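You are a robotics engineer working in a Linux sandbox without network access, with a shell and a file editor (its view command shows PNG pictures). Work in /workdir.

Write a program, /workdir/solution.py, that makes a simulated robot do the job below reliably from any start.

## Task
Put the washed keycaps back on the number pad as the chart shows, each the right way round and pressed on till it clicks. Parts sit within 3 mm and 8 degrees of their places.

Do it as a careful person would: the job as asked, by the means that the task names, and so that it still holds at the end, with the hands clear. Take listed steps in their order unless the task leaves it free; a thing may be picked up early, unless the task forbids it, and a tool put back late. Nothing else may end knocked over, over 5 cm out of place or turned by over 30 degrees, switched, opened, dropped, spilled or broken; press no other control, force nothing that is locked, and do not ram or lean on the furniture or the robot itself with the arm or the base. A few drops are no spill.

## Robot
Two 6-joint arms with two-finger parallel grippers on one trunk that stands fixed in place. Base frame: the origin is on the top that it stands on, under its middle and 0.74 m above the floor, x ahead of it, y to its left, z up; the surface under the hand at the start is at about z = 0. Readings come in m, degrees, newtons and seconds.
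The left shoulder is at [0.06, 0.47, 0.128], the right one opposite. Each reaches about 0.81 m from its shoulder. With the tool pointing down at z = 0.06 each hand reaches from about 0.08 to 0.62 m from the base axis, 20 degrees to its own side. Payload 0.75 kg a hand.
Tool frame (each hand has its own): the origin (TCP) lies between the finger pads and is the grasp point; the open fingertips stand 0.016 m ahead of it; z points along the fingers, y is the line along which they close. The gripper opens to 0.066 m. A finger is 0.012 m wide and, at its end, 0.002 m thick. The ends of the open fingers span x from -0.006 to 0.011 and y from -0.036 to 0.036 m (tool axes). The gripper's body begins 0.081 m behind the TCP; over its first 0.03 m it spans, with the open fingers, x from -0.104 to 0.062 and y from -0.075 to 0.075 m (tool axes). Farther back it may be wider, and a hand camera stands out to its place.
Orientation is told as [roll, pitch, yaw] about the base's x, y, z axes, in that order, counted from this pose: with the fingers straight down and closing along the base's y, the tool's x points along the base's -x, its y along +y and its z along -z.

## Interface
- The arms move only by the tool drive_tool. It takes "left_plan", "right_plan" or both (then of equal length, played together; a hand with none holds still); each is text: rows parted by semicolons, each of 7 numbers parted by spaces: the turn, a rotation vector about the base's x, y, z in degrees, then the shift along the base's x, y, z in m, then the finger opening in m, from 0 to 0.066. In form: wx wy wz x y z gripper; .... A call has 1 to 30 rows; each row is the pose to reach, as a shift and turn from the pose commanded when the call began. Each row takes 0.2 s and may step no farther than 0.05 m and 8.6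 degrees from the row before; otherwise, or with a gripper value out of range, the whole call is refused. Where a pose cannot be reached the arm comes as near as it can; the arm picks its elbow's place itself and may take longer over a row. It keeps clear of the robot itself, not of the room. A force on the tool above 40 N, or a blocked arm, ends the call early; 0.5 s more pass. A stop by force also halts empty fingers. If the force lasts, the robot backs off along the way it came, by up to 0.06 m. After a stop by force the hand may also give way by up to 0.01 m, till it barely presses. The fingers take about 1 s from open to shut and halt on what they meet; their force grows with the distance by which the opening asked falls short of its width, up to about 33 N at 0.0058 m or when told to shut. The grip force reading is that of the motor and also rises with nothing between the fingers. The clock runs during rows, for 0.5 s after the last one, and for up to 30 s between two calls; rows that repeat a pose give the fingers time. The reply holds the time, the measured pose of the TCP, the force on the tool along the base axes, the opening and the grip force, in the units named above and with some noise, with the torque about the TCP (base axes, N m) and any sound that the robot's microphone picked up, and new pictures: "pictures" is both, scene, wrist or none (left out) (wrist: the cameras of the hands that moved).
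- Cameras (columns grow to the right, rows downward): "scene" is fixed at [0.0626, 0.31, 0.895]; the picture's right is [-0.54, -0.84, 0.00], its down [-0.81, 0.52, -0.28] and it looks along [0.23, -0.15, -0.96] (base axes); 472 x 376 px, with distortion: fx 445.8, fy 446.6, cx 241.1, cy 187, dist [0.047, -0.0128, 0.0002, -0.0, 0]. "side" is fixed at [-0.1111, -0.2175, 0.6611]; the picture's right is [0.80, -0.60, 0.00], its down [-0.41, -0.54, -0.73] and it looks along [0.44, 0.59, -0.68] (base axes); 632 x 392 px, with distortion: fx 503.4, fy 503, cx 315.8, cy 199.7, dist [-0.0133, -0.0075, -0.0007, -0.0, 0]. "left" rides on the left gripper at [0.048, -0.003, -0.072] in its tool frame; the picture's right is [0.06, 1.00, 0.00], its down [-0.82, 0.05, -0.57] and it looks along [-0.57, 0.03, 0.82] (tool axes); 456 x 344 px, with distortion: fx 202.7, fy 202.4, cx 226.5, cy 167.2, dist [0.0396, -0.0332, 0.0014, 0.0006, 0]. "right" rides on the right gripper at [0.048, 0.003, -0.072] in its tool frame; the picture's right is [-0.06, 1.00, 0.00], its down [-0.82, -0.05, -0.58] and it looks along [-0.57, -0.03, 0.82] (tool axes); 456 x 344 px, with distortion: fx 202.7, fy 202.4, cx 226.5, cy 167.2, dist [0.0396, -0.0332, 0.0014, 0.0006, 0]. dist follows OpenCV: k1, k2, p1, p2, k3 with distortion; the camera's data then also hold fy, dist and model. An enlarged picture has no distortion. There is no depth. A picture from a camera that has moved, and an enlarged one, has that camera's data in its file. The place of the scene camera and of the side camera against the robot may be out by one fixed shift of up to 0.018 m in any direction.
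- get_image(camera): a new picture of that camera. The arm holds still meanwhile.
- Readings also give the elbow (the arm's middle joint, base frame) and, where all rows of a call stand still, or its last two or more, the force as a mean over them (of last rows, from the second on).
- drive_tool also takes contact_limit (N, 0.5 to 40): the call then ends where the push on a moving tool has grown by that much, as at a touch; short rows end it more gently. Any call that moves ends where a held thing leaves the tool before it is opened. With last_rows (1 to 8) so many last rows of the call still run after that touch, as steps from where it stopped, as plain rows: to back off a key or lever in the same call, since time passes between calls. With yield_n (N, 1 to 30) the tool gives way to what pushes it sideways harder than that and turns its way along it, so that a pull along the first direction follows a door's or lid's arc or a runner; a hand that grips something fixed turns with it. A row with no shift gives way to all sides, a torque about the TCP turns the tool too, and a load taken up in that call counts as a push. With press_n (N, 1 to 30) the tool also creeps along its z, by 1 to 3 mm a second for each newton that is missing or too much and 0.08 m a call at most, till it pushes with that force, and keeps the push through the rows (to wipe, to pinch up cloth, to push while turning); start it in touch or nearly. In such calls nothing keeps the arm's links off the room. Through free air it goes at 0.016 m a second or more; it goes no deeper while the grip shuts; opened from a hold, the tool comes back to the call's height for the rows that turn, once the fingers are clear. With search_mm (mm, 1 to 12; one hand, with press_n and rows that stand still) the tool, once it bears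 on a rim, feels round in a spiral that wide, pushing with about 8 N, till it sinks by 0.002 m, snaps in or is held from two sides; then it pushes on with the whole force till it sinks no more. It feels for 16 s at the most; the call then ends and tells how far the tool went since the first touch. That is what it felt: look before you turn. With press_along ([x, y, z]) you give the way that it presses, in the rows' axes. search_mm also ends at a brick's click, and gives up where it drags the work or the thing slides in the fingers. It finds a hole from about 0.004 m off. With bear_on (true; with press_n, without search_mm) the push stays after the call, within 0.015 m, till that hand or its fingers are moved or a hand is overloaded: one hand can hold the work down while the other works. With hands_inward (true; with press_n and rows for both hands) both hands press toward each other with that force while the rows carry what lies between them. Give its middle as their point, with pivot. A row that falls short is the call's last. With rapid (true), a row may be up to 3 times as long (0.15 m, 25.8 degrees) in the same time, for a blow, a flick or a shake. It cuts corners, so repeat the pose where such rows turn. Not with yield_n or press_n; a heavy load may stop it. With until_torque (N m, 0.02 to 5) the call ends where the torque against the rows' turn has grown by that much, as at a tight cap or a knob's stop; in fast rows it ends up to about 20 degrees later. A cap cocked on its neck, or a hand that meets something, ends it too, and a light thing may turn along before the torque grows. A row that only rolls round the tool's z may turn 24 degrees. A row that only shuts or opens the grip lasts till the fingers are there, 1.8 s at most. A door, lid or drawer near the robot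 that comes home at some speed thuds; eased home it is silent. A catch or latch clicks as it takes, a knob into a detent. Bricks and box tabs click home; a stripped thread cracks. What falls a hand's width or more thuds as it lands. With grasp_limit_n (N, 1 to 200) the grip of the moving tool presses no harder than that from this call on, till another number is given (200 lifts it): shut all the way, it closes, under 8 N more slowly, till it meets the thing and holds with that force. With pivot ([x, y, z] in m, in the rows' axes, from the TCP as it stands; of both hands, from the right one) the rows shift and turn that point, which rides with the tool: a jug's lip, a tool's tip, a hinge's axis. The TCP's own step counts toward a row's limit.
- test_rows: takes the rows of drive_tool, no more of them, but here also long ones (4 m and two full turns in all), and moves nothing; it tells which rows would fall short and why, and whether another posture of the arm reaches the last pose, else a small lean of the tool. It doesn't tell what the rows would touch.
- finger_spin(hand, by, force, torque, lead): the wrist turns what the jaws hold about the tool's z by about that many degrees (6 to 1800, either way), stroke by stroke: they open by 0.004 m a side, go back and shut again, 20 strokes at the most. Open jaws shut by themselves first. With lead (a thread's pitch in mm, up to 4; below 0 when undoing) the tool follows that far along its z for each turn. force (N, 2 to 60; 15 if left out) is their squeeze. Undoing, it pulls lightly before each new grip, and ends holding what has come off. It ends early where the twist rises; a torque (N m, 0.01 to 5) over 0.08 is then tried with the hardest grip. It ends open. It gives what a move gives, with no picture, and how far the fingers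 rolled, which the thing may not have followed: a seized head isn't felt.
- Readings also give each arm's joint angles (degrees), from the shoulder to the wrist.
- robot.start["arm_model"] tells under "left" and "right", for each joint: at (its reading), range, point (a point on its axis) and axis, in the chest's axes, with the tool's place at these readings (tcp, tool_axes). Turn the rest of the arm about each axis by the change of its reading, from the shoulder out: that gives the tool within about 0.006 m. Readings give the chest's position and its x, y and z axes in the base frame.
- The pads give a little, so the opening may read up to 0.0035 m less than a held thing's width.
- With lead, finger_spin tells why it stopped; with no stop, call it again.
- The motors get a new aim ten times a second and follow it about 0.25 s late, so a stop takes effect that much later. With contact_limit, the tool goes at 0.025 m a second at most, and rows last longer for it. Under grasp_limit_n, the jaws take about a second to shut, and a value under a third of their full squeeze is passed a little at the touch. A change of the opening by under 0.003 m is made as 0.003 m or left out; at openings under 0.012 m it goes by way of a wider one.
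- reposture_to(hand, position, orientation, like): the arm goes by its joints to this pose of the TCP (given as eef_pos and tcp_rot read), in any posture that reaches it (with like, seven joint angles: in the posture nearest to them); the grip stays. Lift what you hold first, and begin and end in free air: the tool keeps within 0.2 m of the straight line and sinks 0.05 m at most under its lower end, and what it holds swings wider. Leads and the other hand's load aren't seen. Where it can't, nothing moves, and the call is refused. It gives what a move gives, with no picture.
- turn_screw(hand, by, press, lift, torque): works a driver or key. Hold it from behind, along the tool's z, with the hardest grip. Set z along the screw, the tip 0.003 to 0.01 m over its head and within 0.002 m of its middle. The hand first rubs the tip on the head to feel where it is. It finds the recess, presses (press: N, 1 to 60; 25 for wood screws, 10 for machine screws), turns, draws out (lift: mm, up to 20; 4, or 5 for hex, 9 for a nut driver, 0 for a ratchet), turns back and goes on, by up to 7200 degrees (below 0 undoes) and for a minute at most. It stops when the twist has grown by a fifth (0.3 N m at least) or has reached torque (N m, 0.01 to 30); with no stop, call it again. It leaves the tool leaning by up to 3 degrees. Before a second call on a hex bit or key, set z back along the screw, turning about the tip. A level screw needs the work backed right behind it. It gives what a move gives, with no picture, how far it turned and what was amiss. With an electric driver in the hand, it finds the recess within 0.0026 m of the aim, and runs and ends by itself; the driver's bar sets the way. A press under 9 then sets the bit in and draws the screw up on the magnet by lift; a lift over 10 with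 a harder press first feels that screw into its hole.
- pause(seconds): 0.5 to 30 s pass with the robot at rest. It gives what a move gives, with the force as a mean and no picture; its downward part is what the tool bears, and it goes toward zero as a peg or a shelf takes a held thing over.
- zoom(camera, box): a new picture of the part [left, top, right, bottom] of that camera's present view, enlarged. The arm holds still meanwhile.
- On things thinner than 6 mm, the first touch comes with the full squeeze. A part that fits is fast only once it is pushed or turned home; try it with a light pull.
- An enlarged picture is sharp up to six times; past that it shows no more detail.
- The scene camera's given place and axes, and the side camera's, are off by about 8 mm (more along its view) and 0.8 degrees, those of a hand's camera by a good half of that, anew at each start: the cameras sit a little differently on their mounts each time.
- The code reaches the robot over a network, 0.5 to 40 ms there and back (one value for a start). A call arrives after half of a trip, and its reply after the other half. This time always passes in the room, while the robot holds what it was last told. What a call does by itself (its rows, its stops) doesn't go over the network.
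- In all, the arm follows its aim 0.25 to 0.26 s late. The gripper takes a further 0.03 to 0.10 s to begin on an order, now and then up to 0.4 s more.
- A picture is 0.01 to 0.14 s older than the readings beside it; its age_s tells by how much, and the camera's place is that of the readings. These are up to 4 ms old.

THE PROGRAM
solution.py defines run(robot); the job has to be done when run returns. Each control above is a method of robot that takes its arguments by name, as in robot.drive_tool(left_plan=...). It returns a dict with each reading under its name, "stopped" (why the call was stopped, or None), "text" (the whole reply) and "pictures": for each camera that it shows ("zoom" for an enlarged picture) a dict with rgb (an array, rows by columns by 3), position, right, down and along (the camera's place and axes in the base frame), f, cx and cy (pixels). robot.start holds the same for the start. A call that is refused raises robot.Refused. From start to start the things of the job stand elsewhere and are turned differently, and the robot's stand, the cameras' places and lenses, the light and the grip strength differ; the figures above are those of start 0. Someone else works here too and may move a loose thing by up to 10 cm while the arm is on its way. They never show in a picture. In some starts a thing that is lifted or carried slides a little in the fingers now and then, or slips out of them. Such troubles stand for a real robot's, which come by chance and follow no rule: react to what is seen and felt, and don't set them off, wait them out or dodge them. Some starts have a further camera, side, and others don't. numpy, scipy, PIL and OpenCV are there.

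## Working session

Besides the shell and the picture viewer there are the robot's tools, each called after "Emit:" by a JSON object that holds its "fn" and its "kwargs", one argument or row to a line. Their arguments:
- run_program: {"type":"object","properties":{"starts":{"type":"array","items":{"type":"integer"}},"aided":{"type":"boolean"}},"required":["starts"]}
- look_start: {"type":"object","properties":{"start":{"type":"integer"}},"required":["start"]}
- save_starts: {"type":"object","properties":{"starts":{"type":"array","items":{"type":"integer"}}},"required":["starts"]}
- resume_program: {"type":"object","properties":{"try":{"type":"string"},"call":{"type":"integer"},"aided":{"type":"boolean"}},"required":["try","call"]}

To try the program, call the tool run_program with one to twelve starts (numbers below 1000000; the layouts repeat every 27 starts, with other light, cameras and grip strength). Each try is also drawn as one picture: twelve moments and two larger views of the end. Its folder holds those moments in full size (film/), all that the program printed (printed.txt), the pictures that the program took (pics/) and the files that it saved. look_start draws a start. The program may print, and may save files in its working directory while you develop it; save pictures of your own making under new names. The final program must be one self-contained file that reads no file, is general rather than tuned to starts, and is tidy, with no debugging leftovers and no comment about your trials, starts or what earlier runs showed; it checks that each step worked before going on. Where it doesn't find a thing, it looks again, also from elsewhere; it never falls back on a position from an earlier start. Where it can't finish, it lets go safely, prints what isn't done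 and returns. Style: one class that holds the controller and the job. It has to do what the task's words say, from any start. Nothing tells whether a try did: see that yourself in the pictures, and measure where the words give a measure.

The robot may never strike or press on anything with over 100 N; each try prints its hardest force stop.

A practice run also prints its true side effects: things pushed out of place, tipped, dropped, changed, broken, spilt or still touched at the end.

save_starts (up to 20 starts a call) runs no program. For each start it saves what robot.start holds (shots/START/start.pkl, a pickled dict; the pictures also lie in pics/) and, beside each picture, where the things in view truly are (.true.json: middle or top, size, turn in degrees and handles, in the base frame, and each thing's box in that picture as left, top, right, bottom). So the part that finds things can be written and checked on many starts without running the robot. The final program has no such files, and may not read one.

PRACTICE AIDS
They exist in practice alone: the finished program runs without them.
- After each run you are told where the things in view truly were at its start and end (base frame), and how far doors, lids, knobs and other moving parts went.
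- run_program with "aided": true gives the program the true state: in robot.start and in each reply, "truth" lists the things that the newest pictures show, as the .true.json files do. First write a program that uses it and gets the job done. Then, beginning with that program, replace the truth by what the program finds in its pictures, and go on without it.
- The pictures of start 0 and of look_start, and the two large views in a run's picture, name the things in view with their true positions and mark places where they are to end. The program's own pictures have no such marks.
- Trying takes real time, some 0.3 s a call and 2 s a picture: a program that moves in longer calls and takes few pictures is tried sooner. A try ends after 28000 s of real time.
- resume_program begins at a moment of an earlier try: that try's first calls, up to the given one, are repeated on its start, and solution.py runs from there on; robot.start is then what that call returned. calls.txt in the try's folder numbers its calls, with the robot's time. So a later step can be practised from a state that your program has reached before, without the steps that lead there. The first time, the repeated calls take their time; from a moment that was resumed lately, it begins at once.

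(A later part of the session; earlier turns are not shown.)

```bash
cd /workdir && cat src/00* src/10*
```

```text
"""Puts the keycaps back on the number pad, with the left arm and its hand camera.

The arm first calibrates itself on the pad's switches. Each cap is then found by its blue bar, read by its legend,
picked up, measured in the fingers, set on its stem, pressed home and checked. Lengths are in m, angles in rad, and a
pose is a 4 x 4 matrix in the base frame. A cap's frame lies in the middle of its top face and the pad's on the table
under the middle of its keys, both with x to the right and y to the back. The hand's frame has the tool's axes and
lies between the very ends of the fingers.
"""
import base64
import itertools
import re
import zlib
from types import SimpleNamespace

import cv2
import numpy as np
from numpy.linalg import inv, norm
from scipy.optimize import least_squares
from scipy.spatial.transform import Rotation

MM = 0.001
DEG = np.pi / 180

# The chart: column and row of each key's middle, and its width and depth, all in key pitches.
CHART = {
    'num': (0, 0, 1, 1), 'slash': (1, 0, 1, 1), 'star': (2, 0, 1, 1), 'minus': (3, 0, 1, 1),
    'seven': (0, 1, 1, 1), 'eight': (1, 1, 1, 1), 'nine': (2, 1, 1, 1), 'plus': (3, 1.5, 1, 2),
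    'four': (0, 2, 1, 1), 'five': (1, 2, 1, 1), 'six': (2, 2, 1, 1),
    'one': (0, 3, 1, 1), 'two': (1, 3, 1, 1), 'three': (2, 3, 1, 1), 'enter': (3, 3.5, 1, 2),
    'zero': (0.5, 4, 2, 1), 'dot': (2, 4, 1, 1),
}
ORDER = sorted(CHART, key=lambda name: CHART[name][1] + CHART[name][3] / 2)     # no cap has to go in between two others
PITCH = 19.05 * MM
CAP_WIDTH = 18 * MM
TOP_WIDTH = 13.7 * MM
CAP_HEIGHT = 11.8 * MM
SLIDER_WIDTH = 7.4 * MM     # the red square under a switch's stem
SLIDER_Z = 21.7 * MM
STEM_Z = 25.3 * MM
RIM_Z = 38.3 * MM           # top of a cap that stands on its stem beside the socket
SEAT_Z = 34.4 * MM          # top of a cap that is home
SITES = {name: np.array([(col - 1.5) * PITCH, (2 - row) * PITCH, 0]) for name, (col, row, _, _) in CHART.items()}
EXTRA = {name: (np.array(key[2:]) - 1) * PITCH for name, key in CHART.items()}    # size beyond that of a small cap
RED_OUTLINE = np.array(
    [[a * SLIDER_WIDTH / 2, b * SLIDER_WIDTH / 2, SLIDER_Z] for a in (-1, 1) for b in (-1, 1)]
    + [[a * u * MM, b * v * MM, STEM_Z] for a in (-1, 1) for b in (-1, 1) for u, v in ((2, 0.6), (0.6, 2))])
CORNERS = {name: np.array([[*(width + extra) / 2 * signs, z] for width, z in ((CAP_WIDTH, -CAP_HEIGHT), (TOP_WIDTH, 0))
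                           for signs in ((1, 1), (-1, 1), (-1, -1), (1, -1))]) for name, extra in EXTRA.items()}
FACES = np.array([(i, (i + 1) % 4, i + 4) for i in range(4)] + [(2, 1, 0), (4, 5, 6)])      # three corners of each
EDGES = np.array([edge for i, j in ((0, 1), (1, 2), (2, 3), (3, 0))                         # two corners and two faces
                  for edge in ((i, j, i, 4), (i + 4, j + 4, i, 5), (j, j + 4, i, j))])
LEVEL, PARALLEL, ANY_WAY = (0, 1, 5), (0, 1, 2, 5), range(6)      # the axes along and about which a cap is free
PLANAR = np.array([1, 1j, 0])

JOINTS = [0, 1, 3, 4, 5, 6]     # of the seven readings, those that are real joints
HOME = np.array([0, -4, 99, 0, 85, 0]) * DEG
DOWN = np.diag([-1.0, 1, -1, 1])
FINGER_END = 10 * MM            # width of the edge in which a finger ends


def shift(x=0.0, y=0.0, z=0.0):
    pose = np.eye(4)
    pose[:3, 3] = x, y, z
    return pose


def turn(x=0.0, y=0.0, z=0.0):
    pose = np.eye(4)
    pose[:3, :3] = cv2.Rodrigues(np.array([x, y, z], float))[0]
    return pose


def motion(six):
    """A pose from a shift and a rotation vector."""
    return shift(*six[:3]) @ turn(*six[3:])


def flat(x, y, yaw, z=0.0):
    return shift(x, y, z) @ turn(z=yaw)


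def yaw_of(pose):
    return np.arctan2(pose[1, 0], pose[0, 0])


def tilt_of(pose):
    return np.arccos(np.clip(pose[2, 2], -1, 1))


def difference(goal, pose):
    """Shift and rotation vector, in base axes, that take a pose to the goal."""
    return np.r_[goal[:3, 3] - pose[:3, 3], Rotation.from_matrix(goal[:3, :3] @ pose[:3, :3].T).as_rotvec()]


def carry(pose, points):
    return np.asarray(points, float) @ pose[:3, :3].T + pose[:3, 3]


def box_distance(points, top, half):
    """Least distance of points from a block, given by its top face's pose and half sizes."""
    beyond = carry(inv(top), points)
    beyond[:, :2] = np.abs(beyond[:, :2]) - half
    return np.min(norm(np.maximum(beyond, 0), axis=1) + np.minimum(beyond.max(1), 0))


def project(view, points, camera=None):
    """Pixels at which a view shows points; camera stands in for the view's own pose."""
    seen = carry(inv(view.camera if camera is None else camera), points)
    return seen[..., :2] / np.maximum(seen[..., 2:], 1e-3) * view.f + view.centre


def on_level(view, pixels, z):
    """Points at height z that a view shows at these pixels."""
    pixels = np.atleast_2d(pixels)
    rays = np.c_[(pixels - view.centre) / view.f, np.ones(len(pixels))] @ view.camera[:3, :3].T
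    return view.camera[:3, 3] + rays * (z - view.camera[2, 3]) / np.minimum(rays[:, 2:], -1e-3)


def relative(view, frame):
    """The view with its camera's pose told in another frame."""
    return SimpleNamespace(**{**vars(view), 'camera': inv(frame) @ view.camera})


def rectify(view, image, plane, size, step, fill=0):
    """The image as seen square on to a plane: size (columns, rows) samples round its origin, y upward."""
    grid = np.array([[step, 0, -step * (size[0] - 1) / 2], [0, -step, step * (size[1] - 1) / 2], [0, 0, 0], [0, 0, 1]])
    lens = np.array([[view.f, 0, view.centre[0], 0], [0, view.f, view.centre[1], 0], [0, 0, 1, 0]])
    return cv2.warpPerspective(image, lens @ inv(view.camera) @ plane @ grid, tuple(size),
                               flags=cv2.INTER_LINEAR | cv2.WARP_INVERSE_MAP, borderValue=fill)


def blur(image, sigma):
    return cv2.GaussianBlur(image, (0, 0), sigma, borderType=cv2.BORDER_REFLECT)


def unit(image):
    """The pixels as a vector, such that the product of two is their correlation."""
    values = image.ravel() - image.mean()
    return values / (norm(values) + 1e-9)


MIDDLE = shift(z=-CAP_HEIGHT / 2)          # of a cap, in its frame
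TIPS = shift(3.5 * MM, 0, 15.6 * MM)       # the hand's frame in the tool's
PAD_TOP, PAD_HALF = shift(y=6 * MM, z=16 * MM), np.array([47, 62]) * MM
KEYS_HALF = np.array([2, 2.5]) * PITCH


class KeycapFitter:
    """The controller and the job. A step that cannot be done raises RuntimeError."""

    def __init__(self, robot):
        self.robot = robot
        self.reply = robot.start
        self.arms = {side: self.read_arm_model(side) for side in ('left', 'right')}
        self.arm = self.arms['left']
        self.lens = robot.start['pictures']['left']
        axes = np.column_stack([self.lens[key] for key in ('right', 'down', 'along')])
        camera = motion(np.r_[self.lens['position'], Rotation.from_matrix(axes).as_rotvec()])
        self.mount = inv(self.read_tool('left')) @ camera
        self.errors = np.zeros(21)          # joint zeros, base pose, bias of the read orientation, camera pose
        self.q = self.read_joints()         # where the joints are
        self.aim = self.q.copy()            # where they were last told to be
        self.sag = np.zeros(6)              # aim - q in the middle of each joint's friction band
        self.band = np.full(6, 0.5 * DEG)   # half the width of that band
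        self.opening = 0.066
        self.chart_x = 0.41                 # the bench counts as free up to these bounds, which yield to what is found
        self.wall_y = 0.555
        self.neighbour_y = 0.03
        self.faces = self.draw_faces()
        self.pad = np.eye(4)
        self.loose = {}                     # pose of each cap that lies about
        self.fallen = set()                 # those of them that are known by their outline alone
        self.last_seen = {}                 # where each cap was last
        self.seated = set()
        self.clicked = set()                # the caps that have been heard to click on
        self.name = None                    # of the cap that is being worked on
        self.held = None                    # its pose in the hand, while it is held
        self.failed_grips = []
        self.random = np.random.default_rng(0)
```

```bash
cd /workdir && cat src/01* && cut -c1-160 src/02* | head -20; cat src/20*
```

```text
TRAVEL_Z = 0.06                 # fingertips this high carry a cap over everything on the mat
GRIP_DEPTH = 4.9 * MM           # of the fingertips under a cap's top
WEDGE_DEPTH = 6.8 * MM          # any deeper, they would wedge between the cap and its neighbour
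SQUEEZE = 5 * MM                # the fingers close to this much less than a cap's foot, which makes a light grip
BLURS = np.array([1.4, 0.9, 0.6, 0.4]) * MM     # of the edges, while an outline is fitted to them
STIFFNESS = np.array([400, 400, 400, 100, 100, 100])    # of the joints, roughly (N m / rad)
CHART_LEAN = 27 * DEG
# Edges of the gripper in the tool frame: x, half width in y, z (mm).
GRIPPER_OUTLINE = [(11, 20, 10), (-6, 20, 10), (22, 32, -30), (-22, 32, -30), (28, 45, -65), (-30, 45, -65),
                   (62, 18, -58), (62, 18, -90), (25, 75, -81), (-25, 75, -81), (25, 75, -115), (-25, 75, -115),
                   (-104, 32, -85), (-125, 32, -125), (40, 40, -150), (-60, 40, -150), (40, 45, -220), (-40, 45, -220)]
# Views of the pad: the hand's swing, tilt and roll (degrees), the pad's bearing in the picture, and its distance.
CALIBRATION_VIEWS = [(0, -15, 0, 0, 0.2), (-50, 18, 10, 0.3, 0.17), (-100, -12, -14, 0, 0.25), (-150, 15, 0, -0.35, 0.18),
                     (-140, -15, 12, 0.2, 0.19), (-80, 0, 18, 0, 0.17), (-20, 22, -12, -0.4, 0.28), (20, 0, 0, 0, 0.16),
                     (60, -15, 15, 0.4, 0.24), (110, 20, -10, 0, 0.17), (155, -10, 0, 0.35, 0.2), (140, 15, 15, 0, 0.27),
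                     (80, 0, -20, -0.2, 0.18), (10, 22, 8, 0, 0.18)]

BAR_LENGTH = 8.52 * MM
BAR_WIDTH = 0.72 * MM
BAR_AHEAD = 5.19 * MM           # from the middle of a small cap to that of its blue bar
LEGEND_STEP = 0.25 * MM
# The legends in the chart's order: 42 rows by 48 columns each, six shades of ink, zipped.
LEGENDS = """
eNrtXYmWo7gORZL5/19+aPFGIFxlKj39puzTXZVQNyBv2uVs22r/9UYs7L+ZtuM19TdHM8hxlRuey17YfhfaZC+GF3/j76jsu3T8fryjM353/O53OuP1Add4
sTczvhR9wBW+6DUqChjxB5Tv8PaHCX/g9M9XeJEidPyX+f50jIBc4vXJxz+xEel4fYhc4fXm9vwTXikKktlH3PEx2i94G2N7zvEBOu6qBCuebDbl1N9NH2Cf
O5A6HHa/iqcZL/YspZRsNR14e7nZwuo/2oKbf5O2+S/jq9W+sOOpbf2230V8+uwHz3hfk8cUH3xAdCr91bFwSP+LzNPFjo/rfCy4eKV4eoE3fOH6scLt0fwC
r/j4tR20lLamdO1tGbyI8IbRQ8pL+Jb+rfaX/JUCb8bnGD3WTXw8u46nv7InnT9g06RzQmyf2/orn8o2of/ZFdtYBAaXi1XwpvEkUJ5bFVwJfEngqYQg/RJ+
lrdYd+X3dPfLq8HI5+92N4X/cnf/ttWwf3nxl1R3jZMvbWe11eAdLK8q4cOOT+3IDN7MZGNAkA6mRhIbQ2RIQ1Fevrf/hOFrA/Ck5pqDBeRC5Hh0BpT97wmJ
p+QIwx8IYcoFpOiw4pWbk8AE+bwuHr3aaqutttpqf7glvT/qv88ofKY0JUy87oVbbbXVVlsNZJxyaoSYmrBF+3V8o5/ViE/5HdXtmHCbGmm4l8Ot7CQ1kqMm
cXvJdZY/6SwnO0upzu7J22cHJzv2fxc52YW809fIT+OTS9mUPf5hNth+NlWyJtpwPHDULz28zMUDxsY1qcQ1iWDyJZ6GMLStIEsQKdfhdNEMF6esMFkGh/68
xCsRRfHU8JoMoOyx0jPh9YLMeA3rKxuNu13SP9Kjb4T4nv5TfzXH5QC/xY/jqT5Edvx5PC/nyx2+xJY+dZFD8IuFvA0H6k2WKoMLwqEp5982SbF7AhMiAzhg
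5B985Lqdd2JscZCLENvN4gexDongLltAtugw3f2gUBoCEph/XlJ4v33M7zM9Tj4f88sFnl+GNaZRTUJUplF2IWL+Bf8wwVl6/J7D+nlaEFIjRxFF4sz2TWxg
fEFolmbseZQDucClbzh0OBLIyAXNI0XSJJkJoccI4YDnbbsQdT+HF90zCXoK0l+e6QG2O/e0Oki5LV2+gzPW5PtqtwoxLN6H/Zhl/5CSLjl2EuKCQXYVQpdQ
M2PgyYTI35EnZ+XLR3iE/xeG+X/IC2ovIXmxS4hfdED3UtAZ7upGyawI7TVoF1p++8HZKBk0QD0uVQ5h+puZYbiHpnlCCLP6Y1Zd3UNGZ9yPCMsd9juY7xH8
pMAGF/18uKYLcwrTj5y7MYdJyfMoqgEsVqIypM1b8rkbxzJ1nkzOslnVXkYx4c1Ylys8j2nzb/Ga9yNuj1twbaKHiE/0hBQ1/PFBs98bvrz2V2igIuz9eM+v
80xVr+gFA55Abxb566pr+EibN1eFuSTkWqfps6/GaSt4+B2p81OBDWiSl5JIsLM9/Lfhy1+Ap2jOmqO9Zebeqo39ECF5iV48cNGv4yv5Rr/7CN9GeJLjs9bb

    # ------------------------------------------------------------------ arm model

    def read_arm_model(self, side):
        model = self.robot.start['arm_model'][side]
        chest = np.array(self.robot.start['chest position'])
        axes = np.array(model['axis'])[JOINTS]
        rotation = Rotation.from_matrix(np.transpose(model['tool_axes'])).as_rotvec()
        return SimpleNamespace(zero=np.array(model['at'])[JOINTS] * DEG, limits=np.array(model['range'])[JOINTS] * DEG,
                               points=np.array(model['point'])[JOINTS] + chest, axes=axes / norm(axes, axis=1)[:, None],
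                               tool=motion(np.r_[model['tcp'] + chest, rotation]))

    def read_tool(self, side):
        rotation = Rotation.from_euler('xyz', self.reply[side + '_tcp_rot'], degrees=True).as_rotvec()
        return motion(np.r_[self.reply[side + '_eef_pos'], rotation]) @ DOWN

    def read_joints(self):
        """The joints, worked out from the tool's reading, which is finer than their own."""
        coarse = np.array(self.reply['left_joint angles'])[JOINTS] * DEG
        fine = self.solve(self.tool, self.read_tool('left'), coarse)
        return coarse if fine is None else fine

    def links(self, q, side='left'):
        """How far each link has moved from its place in the arm model."""
        arm, moved = self.arms[side], [np.eye(4)]
        for point, axis, angle in zip(arm.points, arm.axes, q - arm.zero):
            swing = turn(*axis * angle)
            swing[:3, 3] = point - swing[:3, :3] @ point
            moved.append(moved[-1] @ swing)
        return np.array(moved[1:])

    def tool(self, q, side='left'):
        """The tool's pose as the robot reads it."""
        return self.links(q, side)[-1] @ self.arms[side].tool

    def true_tool(self, q, errors):
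        pose = motion(errors[6:12]) @ self.tool(q + errors[:6])
        pose[:3, :3] = turn(*errors[12:15])[:3, :3] @ pose[:3, :3]
        return pose

    def hand(self, q=None):
        return self.true_tool(self.q if q is None else q, self.errors) @ TIPS

    def camera(self, q, errors=None):
        errors = self.errors if errors is None else errors
        return self.true_tool(q, errors) @ self.mount @ motion(errors[15:])

    def jacobian(self, q, point):
        links = self.links(q)
        axes = np.einsum('nij,nj->ni', links[:, :3, :3], self.arm.axes)
        points = np.einsum('nij,nj->ni', links[:, :3, :3], self.arm.points) + links[:, :3, 3]
        return np.vstack([np.cross(axes, point - points).T, axes.T])

    def solve(self, model, goal, q):
        """Joints near q at which model(joints) is the goal, or None."""
        for _ in range(25):
            pose = model(q)
            miss = difference(goal, pose)
            if np.abs(miss).max() < 1e-5:
                return q
            jacobian = self.jacobian(q, pose[:3, 3])
            step = np.linalg.solve(jacobian.T @ jacobian + 1e-6 * np.eye(6), jacobian.T @ miss)
            q = q + step * min(1, 0.5 / np.abs(step).max())
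        return None

    def joints_for(self, hand):
        """Joints for a pose of the hand, or None. The elbow stays bent, as the readings hold only then."""
        reach = hand[:3, 3] - 0.2 * hand[:3, 2] - self.arm.points[1]
        if norm(reach) > 0.6:
            return None
        q = np.array([np.arctan2(reach[1], reach[0]) * self.arm.axes[0, 2], 0, 1.7, 0, 1.44, 0])
        guess = self.hand(q)
        left = inv(guess) @ hand
        roll_sign = np.sign(self.jacobian(q, guess[:3, 3])[3:, 5] @ guess[:3, 2])
        q[5] = roll_sign * np.arctan2(left[1, 0] - left[0, 1], left[0, 0] + left[1, 1])
        q = self.solve(self.hand, hand, q)
        if q is None:
            return None
        q[5] = (q[5] + np.pi) % (2 * np.pi) - np.pi
        inside = np.all(q > self.arm.limits[:, 0] + 5 * DEG) and np.all(q < self.arm.limits[:, 1] - 5 * DEG)
        return q if inside and q[2] > 30 * DEG and q[4] > 15 * DEG else None

    def clearance(self, q):
        """Least distance of the gripper and the elbow from the furniture, and of the gripper's body from the work."""
        outline = np.array([[x, y, z] for x, half, z in GRIPPER_OUTLINE for y in (-half, 0, half)]) * MM
        points = carry(self.true_tool(q, self.errors), outline)
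        (x, y, z), body = points.T, points[outline[:, 2] < 0]
        shoulder = self.arm.points[1] + self.errors[6:9]
        elbow_y = shoulder[1] + (0.3 * np.sin(q[1]) - 0.025) * np.sin(q[0] * self.arm.axes[0, 2])
        return min(np.min((self.chart_x - x) * np.cos(CHART_LEAN) + z * np.sin(CHART_LEAN)),
                   self.wall_y - max(y.max(), elbow_y + 0.045 * abs(np.cos(q[0]))),
                   np.min(np.hypot(np.maximum(x, 0), y) - np.where(z < 0.08, 0.048, 0.036)),
                   np.min(np.maximum(y - self.neighbour_y, z - 0.07)),
                   np.min(np.hypot(x - shoulder[0], y - shoulder[1]) - np.where(z < 0.02, 0.105, 0.07)),
                   body[:, 2].min() - CAP_HEIGHT, box_distance(body, self.pad @ shift(z=SEAT_Z), KEYS_HALF))

    # ------------------------------------------------------------------ motion

    @staticmethod
    def plan_text(start, poses, opening):
        """Rows for the robot. Their turns run on past 180 degrees without a jump."""
        rows = [difference(pose, start) for pose in poses]
        for before, row in zip(rows, rows[1:]):
            if norm(row[3:] - before[3:]) > np.pi:
                row[3:] *= 1 - 2 * np.pi / norm(row[3:])
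        return '; '.join(' '.join(f'{v:.5f}' for v in (*row[3:] / DEG, *row[:3], opening)) for row in rows)

    def send(self, aims):
        """Plays joint aims, one a row. After a row that falls short, the others follow in a new call."""
        while len(aims):
            count = int(np.ceil(len(aims) / np.ceil(len(aims) / 22)))
            plan = self.plan_text(self.tool(self.aim), map(self.tool, aims[:count]), self.opening)
            self.reply = self.robot.drive_tool(left_plan=plan)
            short = re.search(r'out of reach.*?row (\d+)', self.reply['text'])
            count = int(short[1]) if short else count
            self.q, self.aim, aims = self.read_joints(), aims[count - 1], aims[count:]
            if re.search('snap|click', self.reply.get('heard', '')):
                self.clicked.add(self.name)
            if self.held is not None:
                self.last_seen[self.name] = self.hand()[:3, 3]
            if self.reply['stopped']:
                self.aim = self.q.copy()
                raise RuntimeError(self.reply['stopped'])

    def rows_through(self, corners, stride, side='left'):
        """Joint aims along straight lines between the corners, which start and end gently."""
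        rows = []
        for a, b in zip(corners, corners[1:]):
            poses = [self.tool(a + (b - a) * s, side) for s in np.linspace(0, 1, 9)]
            steps = np.array([difference(*pair) for pair in zip(poses[1:], poses)])
            length = 8 * max(norm(steps[:, :3], axis=1).max() / stride, norm(steps[:, 3:], axis=1).max() / (8 * DEG))
            speeds = np.r_[0.5, np.ones(int(length)), 0.5, 0.15]
            rows += [a + (b - a) * s for s in np.cumsum(speeds) / speeds.sum()]
        return rows

    def glide(self, path, stride=0.03):
        """Moves the joints through a path, each aimed as far beyond its goal as its friction holds it back."""
        corners, before, lead = [], self.q, self.aim - self.q - self.sag
        for goal in path:
            moving = np.abs(goal - before) > 0.3 * DEG
            lead = np.where(moving, np.sign(goal - before) * self.band, np.clip(lead, -self.band, self.band))
            corners = (corners or [before + self.sag + lead]) + [goal + self.sag + lead]
            before = goal
        rows = self.rows_through(corners, stride)
        self.send(corners[:1] + rows + rows[-1:])
        self.sag = np.clip(self.sag + goal - self.q, -3 * DEG, 3 * DEG)

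    def move_to(self, hand, stride=0.015):
        """Takes the hand straight to a pose nearby."""
        q = self.solve(self.hand, hand, self.q)
        if q is None:
            raise RuntimeError('a pose is out of reach')
        self.glide([q], stride)

    def nudge(self, change, rows=2):
        """Shifts the joints' aims a little and lets the arm come to rest."""
        self.send([self.aim + change * share for share in np.r_[np.arange(1, rows + 1) / rows, 1]])

    def lower(self, goal, gap, gain=0.6):
        """One step of a descent, to a gap above the goal. The joints stick and jump, so only part of a miss is made up."""
        hand = self.hand()
        miss = difference(shift(z=gap) @ goal, hand) * [gain, gain, 1, gain, gain, gain]
        self.nudge(np.linalg.solve(self.jacobian(self.q + self.errors[:6], hand[:3, 3] - self.errors[6:9]), miss),
                   2 + int(norm(miss[:3]) / (5 * MM)))
        return self.hand()[:3, 3] - goal[:3, 3]

    def reachable(self, path):
        """Whether the robot itself lets the arm go through a path."""
        corners = [self.aim] + [q + self.sag for q in path]
        rows = [a + (b - a) * s for a, b in zip(corners, corners[1:]) for s in np.linspace(0, 1, 30 // len(path) + 1)[1:]]
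        plan = self.plan_text(self.tool(self.aim), map(self.tool, rows), self.opening)
        return 'fall short' not in self.robot.test_rows(left_plan=plan)['text']

    def route(self, goal, onward):
        """A free path to the joints: straight, or by way of the open middle of the bench. None if there is none."""
        def over_bench(q, azimuth=None):
            return np.array([np.clip(q[0], 25 * DEG, 65 * DEG) if azimuth is None else azimuth,
                             -2 * DEG, 113 * DEG, 0, 69 * DEG, q[5]])

        low = min(self.hand()[2, 3], self.hand(goal)[2, 3], TRAVEL_Z) - 4 * MM
        tight = min(self.clearance(self.q), self.clearance(goal), 15 * MM) - 3 * MM
        here, there = over_bench(self.q), over_bench(goal)
        for path in ([goal], [(here + there) / 2, goal], [here, there, goal],
                     [over_bench(self.q, 45 * DEG), over_bench(goal, 45 * DEG), goal]):
            samples = [a + (b - a) * s for a, b in zip([self.q] + path, path) for s in np.linspace(0, 1, 16)]
            room = min(self.clearance(q) for q in samples)
            if room >= tight and min(self.hand(q)[2, 3] for q in samples) >= low and self.reachable(path + onward):
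                return path
        return None

    def travel(self, goal, onward=()):
        path = self.route(goal, list(onward))
        if path is not None:
            self.glide(path)
        return path is not None

    def set_opening(self, opening, rows=2):
        self.opening = opening
        self.send([self.aim] * rows)

    def park_right_arm(self):
        """Swings the right arm over to its own side if it stands over the mat."""
        here = self.arms['right'].zero
        if self.reply['right_eef_pos'][1] < -0.35:
            return
        raised = np.array([here[0], 0, 85 * DEG, 0, 95 * DEG, here[5]])
        rows = self.rows_through([here, raised, raised * [0, 1, 1, 1, 1, 0]], 0.04, 'right')
        for first in range(0, len(rows), 30):
            poses = [self.tool(q, 'right') for q in [here] + rows[first:first + 30]]
            self.reply = self.robot.drive_tool(right_plan=self.plan_text(poses[0], poses[1:], 0.066))
            here = rows[first:first + 30][-1]
        if self.reply['right_eef_pos'][1] > -0.3:
            raise RuntimeError('the right arm did not get out of the way')

    def measure_friction(self):
        """Rocks all joints to and fro to find the band within which each stays where it is."""
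        middle, lags = self.aim, []
        for sign in (1, -1):
            rows = self.rows_through([self.aim, middle + sign * 4 * DEG * np.array([1, 1, -1, 1, 1, 1])], 0.01)
            self.send(rows + rows[-1:])
            lags.append(self.aim - self.q)
        self.sag, self.band = (lags[0] + lags[1]) / 2, np.abs(lags[0] - lags[1]) / 2
```

```bash
cd /workdir && cat src/30* src/40*
```

```text
    # ------------------------------------------------------------------ pictures

    def full_view(self, q):
        """What the hand camera would take in at these joints, without the picture."""
        return SimpleNamespace(camera=self.camera(q), f=self.lens['f'], centre=np.array([self.lens['cx'], self.lens['cy']]))

    def snap(self, point=None, span=0.0):
        """An enlarged picture that spans so many metres round a point, or the whole view."""
        size = np.array(self.lens['rgb'].shape[1::-1])
        view = self.full_view(self.q)
        corner, box, depth = np.zeros(2), size, view.camera[2, 3]
        if point is not None:
            depth = carry(inv(view.camera), point)[2]
            box = size * np.clip(view.f * span / depth / size[1], 1 / 6, 1)
            corner = np.clip(project(view, point) - box / 2, 0, size - box)
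        reply = self.robot.zoom(camera='left', box=[int(round(v)) for v in (*corner, *corner + box)])
        picture = reply['pictures']['zoom']
        return self.develop(SimpleNamespace(
            rgb=picture['rgb'].astype(np.float32), f=picture['f'], centre=np.array([picture['cx'], picture['cy']]),
            camera=view.camera, q=self.q.copy(), pixel=depth / picture['f']))

    def viewpoint(self, point, distance, yaw, tilt=10 * DEG, roll=0.0, aside=0.0):
        """Joints at which the camera sees a point from that distance, clear of the fingers; or None."""
        hand = turn(z=yaw) @ turn(y=tilt) @ turn(x=roll) @ DOWN
        camera = hand @ inv(self.hand()) @ self.camera(self.q)
        ray = np.array([aside, -0.46, 1])
        hand[:3, 3] = point - carry(camera, ray / norm(ray) * distance)
        q = self.joints_for(hand) if hand[2, 3] > TRAVEL_Z else None
        return q if q is not None and self.clearance(q) > 15 * MM else None

    def look_at(self, point, distance, span, attempt=0):
        """Brings the camera over a point and takes a picture. Later attempts look from other sides."""
        yaw = yaw_of(self.hand() @ DOWN) + attempt * 100 * DEG
        choices = itertools.product((0, 30, -30, 60, -60, 90, -90, 120, -120, 150, -150, 180), (10, -5, 25, -20, 40))
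        for swing, tilt in sorted(choices, key=lambda c: abs(c[0]) + 5 * abs(c[1] - 10)):
            q = self.viewpoint(point, distance, yaw + swing * DEG, tilt * DEG)
            if q is not None and self.travel(q):
                return self.snap(point, span)
        return None

    def look_round(self, point, distance, span):
        """Pictures of a point from above and from up to four sides."""
        views = [self.look_at(point, distance, span)]
        yaw = yaw_of(self.hand() @ DOWN)
        for tilt, aside in ((-25, 0), (0, 0.55), (25, 0), (0, -0.55)):
            for share, swing in itertools.product((1, 0.6), (0, 25, -25)):
                q = self.viewpoint(point, distance, yaw + swing * DEG, (10 + share * tilt) * DEG, 0, share * aside)
                if q is not None and self.travel(q):
                    views.append(self.snap(point, span))
                    break
        return [view for view in views if view]

    # ------------------------------------------------------------------ the pad

    @staticmethod
    def red_spots(view):
        """Middles, in pixels, of the red patches that have the size of a switch's slider."""
        red, green, blue = cv2.split(blur(view.rgb, 0.7))
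        excess = red - green - np.abs(green - blue)
        reach = int(view.f * 0.01 / view.camera[2, 3]) * 2 + 1
        peak = cv2.dilate(excess, np.ones((reach, reach), np.uint8))
        mask = (excess > 0.4 * peak) & (excess > 12) & (excess > 0.17 * red)
        spots = []
        for contour in cv2.findContours(mask.astype(np.uint8), cv2.RETR_EXTERNAL, cv2.CHAIN_APPROX_SIMPLE)[0]:
            pixels = contour[:, 0]
            if np.any(pixels.min(0) == 0) or np.any(pixels.max(0) + 1 == mask.shape[::-1]):
                continue
            rim = pixels[:, None] + np.array([[0.4, 0], [-0.4, 0], [0, 0.4], [0, -0.4]])
            hull = cv2.convexHull(rim.reshape(-1, 2).astype(np.float32))[:, 0]
            area = cv2.contourArea((on_level(view, hull, SLIDER_Z)[:, :2] / SLIDER_WIDTH).astype(np.float32))
            moments = cv2.moments(hull)
            if 0.5 < area < 1.8:
                spots.append([moments['m10'] / moments['m00'], moments['m01'] / moments['m00'], area])
        spots = np.reshape(spots, (-1, 3))
        return spots[spots[:, 2] > 0.8 * np.median(spots[:, 2]), :2] if len(spots) else spots[:, :2]

    @staticmethod
    def stem_bias(view, pad, name):
        """How far the stem, seen aslant, draws a red patch's middle off that of the slider (pixels)."""
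        outline = project(view, carry(pad, SITES[name] + RED_OUTLINE))
        moments = cv2.moments(cv2.convexHull(outline.astype(np.float32)))
        middle = project(view, carry(pad, SITES[name] + [0, 0, SLIDER_Z]))
        return np.array([moments['m10'], moments['m01']]) / moments['m00'] - middle

    def match_keys(self, view):
        """Lays the pattern of the keys over the bare switches and the seated caps in a view.

        Returns the pad's rough pose and, for each key that is made out, where it is seen. Complex numbers stand for
        places on the table here.
        """
        pixels = self.red_spots(view)
        spots = on_level(view, pixels, SLIDER_Z) @ PLANAR
        caps = self.read_caps(view, shift(z=SEAT_Z)) if self.seated else {}
        caps = {name: pose for name, pose in caps.items() if name in self.seated}
        sites = {name: site @ PLANAR for name, site in SITES.items()}
        bare = [name for name in CHART if name not in self.seated]
        pads = [self.pad] + [pose @ shift(*-SITES[name]) for name, pose in caps.items()]
        trials = [(np.exp(1j * yaw_of(pad)), pad[:3, 3] @ PLANAR) for pad in pads]
        trials += [((b - a) / (t - s), a - s * (b - a) / (t - s))
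                   for a, b in itertools.combinations(spots, 2) if abs(abs(b - a) / PITCH - 1) < 0.2
                   for s, t in itertools.permutations(map(sites.get, bare), 2) if abs(t - s) < 1.01 * PITCH]
        spins, origins = np.array(trials).T[..., None]
        marks = {name: pose[None, :3, 3] @ PLANAR for name, pose in caps.items()}
        marks.update({name: spots for name in bare if len(spots)})
        gaps = {name: np.abs(sites[name] * spins + origins - marks[name]) for name in marks}
        best = np.argmax(sum(gap.min(1) < 4 * MM for gap in gaps.values()))
        pad = flat(origins[best, 0].real, origins[best, 0].imag, np.angle(spins[best, 0]))
        askew = [name for name, pose in caps.items() if abs(difference(pose, pad)[5]) > 8 * DEG]
        return pad, {name: caps[name][:3, 3] if name in caps else
                     on_level(view, pixels[gap[best].argmin()] - self.stem_bias(view, pad, name), SLIDER_Z)[0]
                     for name, gap in gaps.items() if gap[best].min() < 4 * MM and name not in askew}

    def track_pad(self, view):
        """Updates the pad's pose from a view and returns the keys made out; none if the view leaves it in doubt."""
        pad, found = self.match_keys(view)
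        stayed = norm(difference(pad, self.pad) * [1, 1, 1, 0.05, 0.05, 0.05]) < 5 * MM
        if len(found) + 2 * len(self.seated & set(found)) < (3 if stayed else 14):
            return {}
        sites, seen = np.array([SITES[name] for name in found]), np.array(list(found.values()))

        def misses(values):
            return np.r_[(carry(pad @ flat(*values), sites) - seen)[:, :2].ravel(), 0.01 * values[2]] / MM

        self.pad = pad @ flat(*least_squares(misses, np.zeros(3), loss='soft_l1', f_scale=0.15, x_scale=[MM, MM, DEG]).x)
        return found

    def look_at_pad(self, side=0):
        """Has a look at the whole pad, and looks round for it if it has been moved. Returns the keys made out."""
        middle = carry(self.pad, [0, 0, STEM_Z])
        ring = [middle + 0.085 * np.array([np.cos(angle), np.sin(angle), 0]) for angle in np.arange(0, 360, 45) * DEG]
        for attempt, place in enumerate([middle, middle] + ring):
            view = self.look_at(place, 0.24, 0.15 if attempt else 0.125, attempt == 1 if attempt else side)
            pad, found = self.match_keys(view) if view else (None, {})
            if 3 <= len(found) < len(CHART) - 4:
                view = self.look_at(carry(pad, [0, 0, STEM_Z]), 0.24, 0.15)
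            found = self.track_pad(view) if view else {}
            if len(found) >= len(CHART) - 6:
                return found
        raise RuntimeError('the number pad is lost from sight')

    # ------------------------------------------------------------------ calibration

    def adjust(self, sightings):
        """Fits the arm's errors and the pad's pose to all views of the switches."""
        spread = np.r_[1 * DEG, 1 * DEG, 1 * DEG, [4 * DEG] * 3, [15 * MM] * 3, [0.3 * DEG] * 3,
                       [0.2 * DEG] * 3, [4 * MM] * 3, [0.5 * DEG] * 3]

        def misses(values):
            errors, pad = values[:-3], flat(*values[-3:])
            parts = [0.3 * errors / spread, 100 * difference(self.true_tool(HOME, errors), self.tool(HOME))[:2]]
            for view, found in sightings:
                points = carry(pad, [SITES[name] + [0, 0, SLIDER_Z] for name in found])
                pixels = project(view, points, self.camera(view.q, errors))
                parts.append((pixels - project(view, list(found.values()))).ravel() * 200 / view.f)
            return np.concatenate(parts)

        fit = least_squares(misses, np.r_[self.errors, self.pad[:2, 3], yaw_of(self.pad)], loss='soft_l1', f_scale=0.5,
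                            x_scale=np.r_[spread, 0.01, 0.01, 0.05], max_nfev=20)
        self.errors, self.pad = fit.x[:-3], flat(*fit.x[-3:])
        return np.median(np.abs(fit.fun[len(spread) + 2:])) * MM

    def overview(self):
        """Wide pictures of the bench from high up, taken one by one as they are asked for."""
        for azimuth, roll in ((45, 45), (45, 135), (25, -45), (65, 0), (45, -120)):
            if self.travel(np.array([azimuth, -5, 98, 0, 92, roll]) * DEG):
                yield self.snap()

    def find_bare_pad(self, wide_views):
        """Goes to where the wide pictures show the most red specks, until all switches are made out there."""
        places = []
        for view in wide_views:
            spots = on_level(view, self.red_spots(view), SLIDER_Z)
            for spot in spots:
                near = spots[norm(spots - spot, axis=1) < 0.06]
                places.append((len(near), near.mean(0)))
        places.sort(key=lambda place: -place[0])
        for attempt, (_, place) in enumerate(places[:40:5]):
            view = self.look_at(place, 0.26, 0.17, attempt)
            pad, found = self.match_keys(view) if view else (None, {})
            if len(found) >= len(CHART) - 1:
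                self.pad, self.chart_x = pad, max(self.chart_x, pad[0, 3] + 0.09)
                return view, found
        raise RuntimeError('the number pad is nowhere to be seen')

    def calibrate(self):
        """Finds the pad, and from many views of it how far the arm and its camera are from their readings."""
        wide_views = list(itertools.islice(self.overview(), 4))
        self.measure_friction()
        sightings = [self.find_bare_pad(wide_views)]
        self.adjust(sightings)
        toward = self.pad[:2, 3] - self.arm.points[1, :2]
        for swing, tilt, roll, aside, distance in CALIBRATION_VIEWS:
            middle = carry(self.pad, [0, 0, SLIDER_Z])
            yaw = np.arctan2(toward[1], toward[0]) + swing * DEG
            for share in (1, 0.5, 0):
                q = self.viewpoint(middle, distance, yaw, (10 + share * tilt) * DEG, share * roll * DEG, share * aside)
                if q is not None and self.travel(q):
                    view = self.snap(middle, 0.115)
                    pad, found = self.match_keys(view)
                    if len(found) >= 13 and norm(difference(pad, self.pad)[3:]) < 15 * DEG:
                        sightings.append((view, found))
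                        residue = self.adjust(sightings)
                    break
        if len(sightings) < 6 or residue > 0.6 * MM:
            raise RuntimeError('the arm could not be calibrated on the pad')

    # ------------------------------------------------------------------ reading caps

    @staticmethod
    def draw_faces():
        """The ink on the top face of each cap."""
        legends = np.frombuffer(zlib.decompress(base64.b64decode(LEGENDS)), np.uint8).reshape(-1, 42, 48)
        faces = {}
        for name, legend in zip(CHART, legends):
            wider, deeper = EXTRA[name]
            columns, rows = 48 + round(wider / LEGEND_STEP), 50 + round(deeper / LEGEND_STEP)
            aside, ahead = np.meshgrid(np.arange(columns) - (columns - 1) / 2, np.arange(rows) - (rows - 1) / 2)
            along = (BAR_LENGTH + wider) / 2 / LEGEND_STEP - np.abs(aside)
            across = BAR_WIDTH / 2 / LEGEND_STEP - np.abs(ahead - (BAR_AHEAD + deeper / 2) / LEGEND_STEP)
            face = np.clip(along + 0.5, 0, 1) * np.clip(across + 0.5, 0, 1)
            face[:42, columns // 2 - 24:columns // 2 + 24] = legend / 5
            faces[name] = face.astype(np.float32)
        return faces

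    @staticmethod
    def develop(view):
        """Adds to a view its ink: the share of the red light that thin dark strokes swallow."""
        light = blur(((view.rgb[..., 0] + 2) / 255) ** 2.2, max(0.1 * MM / view.pixel, 0.5))
        reach = int(3 * MM / view.pixel) | 1
        darkness = 1 - light / cv2.morphologyEx(light, cv2.MORPH_CLOSE, np.ones((reach, reach), np.uint8))
        shading = float(min(0.035 * MM / view.pixel, 0.2))
        view.ink = np.maximum(darkness - shading, 0)
        return view

    @staticmethod
    def bars(view, plane):
        """Pose and length of what may be a cap's bar in a plane: a straight stroke with a blank strip in front."""
        scale = view.pixel / (0.2 * MM)
        shades = cv2.resize(view.ink, None, fx=scale, fy=scale, interpolation=cv2.INTER_CUBIC)
        edges = cv2.createLineSegmentDetector().detect(np.clip(shades * 200, 0, 255).astype(np.uint8))[0]
        if edges is None:
            return
        ends = on_level(relative(view, plane), (edges.reshape(-1, 2) + 0.5) / scale - 0.5, 0) @ [1, 1j, 0]
        for left, right in ends.reshape(-1, 2):
            middle, length = (left + right) / 2, abs(right - left)
            if 6 * MM < length < 12 * MM or 21 * MM < length < 35 * MM:
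                bar = plane @ flat(middle.real, middle.imag, np.angle(right - left)) @ shift(y=BAR_WIDTH * 0.7)
                profile = rectify(view, view.ink, bar, (24, 9), LEGEND_STEP).mean(1)
                if profile[4] - profile[-1] > 0.15 and profile[3:6].max() > profile[:2].min() + 0.03:
                    yield bar, length

    def faces_compared(self, view, name, pose, sigma):
        """A cap's face as seen at a pose and as it should look, equally blurred."""
        face = self.faces[name]
        return (blur(rectify(view, view.ink, pose, face.shape[::-1], LEGEND_STEP), sigma),
                blur(face, np.hypot(sigma, view.pixel / LEGEND_STEP)))

    def likeness(self, view, name, pose, sigma=1.2):
        """Correlation of the face seen with the cap's own: the worst of the whole, the legend and the bar."""
        seen, drawn = self.faces_compared(view, name, pose, sigma)
        return min(unit(seen[part, 1:-1]) @ unit(drawn[part, 1:-1]) for part in (np.s_[1:], np.s_[2:-10], np.s_[-12:]))

    def plain_face(self, view, name, pose, shadow):
        """Whether a face lies wholly in the picture and has one colour, but for a shadow, wherever it has no print."""
        face = self.faces[name]
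        colours = rectify(view, view.rgb, pose, face.shape[::-1], LEGEND_STEP)[blur(face, 2) < 0.03]
        dark, middle, light = np.percentile(colours, [3, 50, 97], axis=0)
        orange = middle[0] > 2 * middle[2]
        return dark[0] > shadow * light[0] and orange == (name == 'enter')

    def fit_legend(self, view, name, pose, free):
        """Moves a cap's pose along its free axes till its legend covers the one seen."""
        steps = np.diag([0.08 * MM] * 3 + [0.8 * DEG] * 3)[list(free)]

        def seen(at, sigma):
            return unit(blur(rectify(view, view.ink, at, self.faces[name].shape[::-1], LEGEND_STEP), sigma))

        for sigma in np.repeat([4, 2, 1], len(free) // 2 + 1):
            here, drawn = map(unit, self.faces_compared(view, name, pose, sigma))
            slopes = np.array([seen(pose @ motion(step), sigma) - seen(pose @ motion(-step), sigma) for step in steps]) / 2
            damping = (3e-5 if sigma > 1 else 1e-6) * np.eye(len(steps))
            move = np.linalg.solve(slopes @ slopes.T + damping, slopes @ (drawn - here))
            pose = pose @ motion(move @ steps / max(1, np.abs(move).max() / 15))
        return pose

    def read_caps(self, view, plane, names=CHART, free=LEVEL):
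        """The poses of those of the named caps whose tops a view shows in or near a plane."""
        readings, caps = [], {}
        for bar, length in self.bars(view, plane):
            guesses = {name: bar @ shift(y=BAR_AHEAD + EXTRA[name][1] / 2)
                       for name in names if (length > 17 * MM) == (EXTRA[name][0] > 0)}
            scores = {name: self.likeness(view, name, guess, 3) for name, guess in guesses.items()}
            for name in sorted(scores, key=scores.get)[-4:]:
                if scores[name] > (0.5 if free is LEVEL else 0.2):
                    pose = self.fit_legend(view, name, guesses[name], free)
                    readings.append((self.likeness(view, name, pose), name, pose))
        for score, name, pose in sorted(readings, key=lambda reading: -reading[0]):
            alone = all(norm(pose[:3, 3] - other[:3, 3]) > 12 * MM for other in caps.values())
            if score > 0.78 and alone and name not in caps and self.plain_face(view, name, pose, 0.25 if score > 0.9 else 0.6):
                caps[name] = pose
        return caps
```

```bash
cd /workdir && cat src/45*
```

```text
    # ------------------------------------------------------------------ caps that have fallen

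    @staticmethod
    def edge_fields(view):
        """The edges in a view at each blur: pairs of numbers whose angle is twice that of the slope of the light."""
        light = blur(np.log(view.rgb + 15), max(0.25 * MM / view.pixel, 0.7))
        slope = (cv2.Sobel(light, -1, 1, 0) + 1j * cv2.Sobel(light, -1, 0, 1)) * max(0.35 * MM / view.pixel, 1)
        doubled = np.mean(slope ** 2, axis=2)
        reach = int(1.2 * MM / view.pixel) * 2 + 1
        doubled /= np.sqrt(np.abs(doubled) * cv2.dilate(np.abs(doubled), np.ones((reach, reach), np.uint8))) + 0.015
        field = np.dstack([doubled.real, doubled.imag]).astype(np.float32)
        return {sigma: blur(field, sigma / view.pixel) * float(np.hypot(1, sigma / (0.35 * MM))) for sigma in BLURS}

    @staticmethod
    def outline_scores(view, name, middles, sigma):
        """How plainly a view shows the edges of a cap, for many poses of its middle: 1 at best."""
        corners = carry(inv(MIDDLE), CORNERS[name]) @ middles[:, :3, :3].transpose(0, 2, 1) + middles[:, None, :3, 3]
        pixels = (project(view, corners) @ [1, 1j]).astype(np.complex64)
        a, b, c = pixels[:, FACES].transpose(2, 0, 1)
        facing = ((b - a) * np.conj(c - a)).imag > 0
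        start, run = pixels[:, EDGES[:, 0]], pixels[:, EDGES[:, 1]] - pixels[:, EDGES[:, 0]]
        weights = np.array([0, 1, 0.6])[facing[:, EDGES[:, 2:]].sum(2)] * np.abs(run)
        samples = (start[..., None] + run[..., None] * np.linspace(0.1, 0.9, 6, dtype=np.float32)).reshape(len(run), -1)
        found = cv2.remap(view.edges[sigma], samples.real.copy(), samples.imag.copy(), cv2.INTER_LINEAR)
        along = -(found.view(np.complex64).reshape(*run.shape, -1) * np.exp(-2j * np.angle(run))[..., None]).real
        return np.sum(weights * np.tanh(2 * along).mean(2), axis=1) / weights.sum(1)

    @staticmethod
    def resting_poses(name):
        """Poses of the middle of a cap that lies on the table at the origin: on its side, or upside down."""
        poses = []
        for tilt, turns in ((np.arctan2(2 * CAP_HEIGHT, TOP_WIDTH - CAP_WIDTH), 24), (np.pi, 12)):
            lying = turn(y=tilt) if EXTRA[name][1] else turn(x=tilt)
            height = -carry(lying @ inv(MIDDLE), CORNERS[name])[:, 2].min()
            poses += [flat(0, 0, 15 * DEG * k, height) @ lying for k in range(turns)]
        return poses

    @staticmethod
    def any_poses(name):
        """Poses at the origin, turned every way that makes a difference to the cap's outline."""
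        return [turn(z=azimuth) @ turn(x=tilt) @ turn(z=spin) for tilt in np.linspace(0, np.pi, 10)
                for azimuth in np.linspace(0, 2 * np.pi, max(1, round(16 * np.sin(tilt))), endpoint=False)
                for spin in np.arange(8 if EXTRA[name].any() else 4) * np.pi / 8]

    def rough_outlines(self, views, name, places, poses):
        """Tries each pose at each place, view after view with fewer of them, and keeps the best few of each spot."""
        rated, kept = [], []
        for pose, some in itertools.product(poses, np.array_split(places, len(places) // 10000 + 1)):
            middles, scores = np.repeat([pose], len(some), axis=0), np.zeros(len(some))
            middles[:, :3, 3] += some
            for view in views:
                scores += self.outline_scores(view, name, middles, BLURS[0])
                best = np.argsort(-scores)[:max(20, len(scores) // 5)]
                middles, scores = middles[best], scores[best]
            rated += zip(scores[:100], middles)
        for _, middle in sorted(rated, key=lambda entry: -entry[0])[:2000]:
            if len(kept) < 60 and sum(norm((middle - other)[:3, 3]) < 8 * MM for other in kept) < 4 + 2 * len(views):
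                kept.append(middle)
        return np.array(kept)

    def fit_outlines(self, views, name, places, poses, free):
        """Scores and poses at which the views may show a cap, the best first."""
        if not len(views) or not len(places):
            return []
        for view in views:
            view.edges = self.edge_fields(view)
        middles = self.rough_outlines(views, name, places, poses)
        for sigma in np.repeat(BLURS, len(free)):
            steps = self.random.normal(0, 1.1 * sigma / np.sqrt(len(free)), (30 * len(middles), 6))
            steps[::30] = 0
            steps *= np.isin(range(6), free)
            trials = np.repeat(middles, 30, axis=0)
            trials[:, :3, 3] += steps[:, :3]
            trials[:, :3, :3] = Rotation.from_rotvec(steps[:, 3:] / (10 * MM)).as_matrix() @ trials[:, :3, :3]
            scores = np.mean([self.outline_scores(view, name, trials, sigma) for view in views], axis=0).reshape(-1, 30)
            middles = trials[30 * np.arange(len(scores)) + scores.argmax(1)]
        fits = []
        for score, middle in sorted(zip(scores.max(1), middles), key=lambda entry: -entry[0]):
            pose = middle @ inv(MIDDLE)
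            if all(norm((pose - other)[:3, 3]) > 15 * MM for _, other in fits) and self.could_be(views[0], name, pose):
                fits.append((score, pose))
        return fits

    def could_be(self, view, name, pose):
        """Whether there is room for a cap at a pose, and the view shows its colour there."""
        inner = carry(pose @ MIDDLE, 0.75 * carry(inv(MIDDLE), CORNERS[name]))
        mask = np.zeros(view.rgb.shape[:2], np.uint8)
        cv2.fillConvexPoly(mask, cv2.convexHull(np.round(project(view, inner)).astype(np.int32)), 1)
        red, green, blue = np.log(blur(view.rgb, 1)[mask > 0] + 10).T
        matches = red - blue > 0.5 if name == 'enter' else np.hypot(red - green - 0.03, green - blue - 0.03) < 0.27
        return self.room_at(name, np.vstack([inner, inner.mean(0)])) > 0 and matches.sum() > 0.88 * len(matches)

    def room_at(self, name, points):
        """Least distance of points from the pad's body and from all caps but one."""
        caps = {other: self.on_stem(other, SEAT_Z) for other in self.seated} | self.loose
        blocks = [(pose, (CAP_WIDTH - 1 * MM + EXTRA[other]) / 2) for other, pose in caps.items() if other != name]
        return min(box_distance(points, *block) for block in blocks + [(self.pad @ PAD_TOP, PAD_HALF)])

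    def examine(self, name, guess):
        """Looks closely and from several sides at what may be a fallen cap, and records it if it is one."""
        middle = (guess @ MIDDLE)[:3, 3]
        views = self.look_round(middle, 0.19, 0.075)
        places = middle + np.array(list(itertools.product(range(-6, 7, 3), repeat=3))) * MM
        fits = self.fit_outlines(views, name, places, self.any_poses(name), ANY_WAY)
        if fits and fits[0][0] > 0.48 + 0.3 / len(views):
            self.loose[name], self.last_seen[name] = fits[0][1], middle
            self.fallen.add(name)

    # ------------------------------------------------------------------ finding things

    def note_caps(self, view):
        """Records the caps that a view shows upright on the table."""
        for name, pose in self.read_caps(view, shift(z=CAP_HEIGHT)).items():
            if name not in self.seated and box_distance(pose[None, :3, 3], self.pad @ PAD_TOP, PAD_HALF) > 0:
                self.loose[name], self.last_seen[name] = pose, pose[:3, 3]
                self.fallen.discard(name)
                self.chart_x = max(self.chart_x, pose[0, 3] + 0.018)
                self.wall_y = max(self.wall_y, pose[1, 3] + 0.05)
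                self.neighbour_y = min(self.neighbour_y, pose[1, 3] - 0.03)

    def suspects(self, view, name):
        """Scores and poses of what may be a cap that has tumbled on the table: it makes edges that run several ways."""
        field = self.edge_fields(view)[BLURS[-1]]
        size = (6 * MM + EXTRA[name].max() / 3) / view.pixel
        busy = blur(norm(field, axis=2), size) - norm(blur(field, size), axis=2)
        step = round(2 * MM / view.pixel)
        places = on_level(view, step * np.argwhere(busy[::step, ::step] > np.median(busy) + 0.015)[:, ::-1], 8 * MM)
        places = places[np.any(np.abs(carry(inv(self.pad @ PAD_TOP), places)[:, :2]) > PAD_HALF, axis=1)]
        fits = self.fit_outlines([view], name, places * [1, 1, 0], self.resting_poses(name), LEVEL)
        return [(score, pose) for score, pose in fits if score > 0.6]

    def in_sight(self, point):
        """Whether the camera has a good view of a point from where it is."""
        view = self.full_view(self.q)
        ray = point - view.camera[:3, 3]
        column, row = (project(view, point) - view.centre) / view.f
        margin = 0.06 / norm(ray)
        return (abs(column) < 1.1 - margin and -0.8 + margin < row < -0.2 - margin
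                and norm(ray) < 0.45 and ray[2] < -0.75 * norm(ray))

    def sweep(self, near, side=0):
        """Pictures of the bench, tile by tile outward from a place, taken as they are asked for."""
        tiles = [np.array([near[0] + 0.1 * i, near[1] + 0.1 * j, CAP_HEIGHT])
                 for i, j in sorted(itertools.product(range(-7, 8), repeat=2), key=norm)]
        tiles = [tile for tile in tiles if -0.03 < tile[0] < 0.56 and -0.16 < tile[1] < 0.6
                 and 0.05 < norm(tile[:2] - self.arm.points[1, :2]) < 0.75]
        taken = 0
        while tiles:
            taken += 1
            index = next((i for i, tile in enumerate(tiles[:3 * taken - 2]) if self.in_sight(tile)), None)
            tile = tiles.pop(index or 0)
            view = self.look_at(tile, 0.34, 0.15, side) if index is None else self.snap(tile, 0.15)
            if view:
                self.note_caps(view)
                yield view

    def search_table(self, name, side):
        """Looks over the bench till a cap is found. Faint signs of it are followed up last."""
        faint = []
        for view in self.sweep(self.last_seen.get(name, self.pad[:3, 3]) + 0.04 * side, side):
            for score, pose in [] if name in self.loose else self.suspects(view, name):
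                if score < 0.8:
                    faint.append((score, pose))
                elif name not in self.loose:
                    self.examine(name, pose)
            if name in self.loose:
                return
        for _, pose in sorted(faint, key=lambda entry: -entry[0])[:5]:
            if name not in self.loose:
                self.examine(name, pose)

    def search_pad(self, name):
        """Looks for a cap that has come to lie on the pad or leans on it."""
        self.look_at_pad()
        views = self.look_round(carry(self.pad, [0, 6 * MM, STEM_Z]), 0.23, 0.16)
        if any(self.seen_on_stem(name, view) for view in views):
            return
        grid = np.array(list(itertools.product(range(-56, 57, 4), range(-64, 77, 4), range(9, 44, 4)))) * MM
        places = np.array([place for place in carry(self.pad, grid) if 3 * MM < self.room_at(name, [place]) < 20 * MM])
        for score, pose in self.fit_outlines(views, name, places, self.any_poses(name), ANY_WAY)[:2]:
            if score > 0.62 and name not in self.loose:
                self.examine(name, pose)

    def find(self, name):
        """Tells whether a cap is known to lie loose, after a search if need be."""
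        last = self.last_seen.get(name, np.zeros(3))
        over_pad = last[2] > 0.02 and norm(last[:2] - self.pad[:2, 3]) < 0.13
        for side in range(2):
            if name not in {*self.loose, *self.seated} and (over_pad or side):
                self.search_pad(name)
            if name not in {*self.loose, *self.seated}:
                self.search_table(name, side)
        return name in self.loose
```

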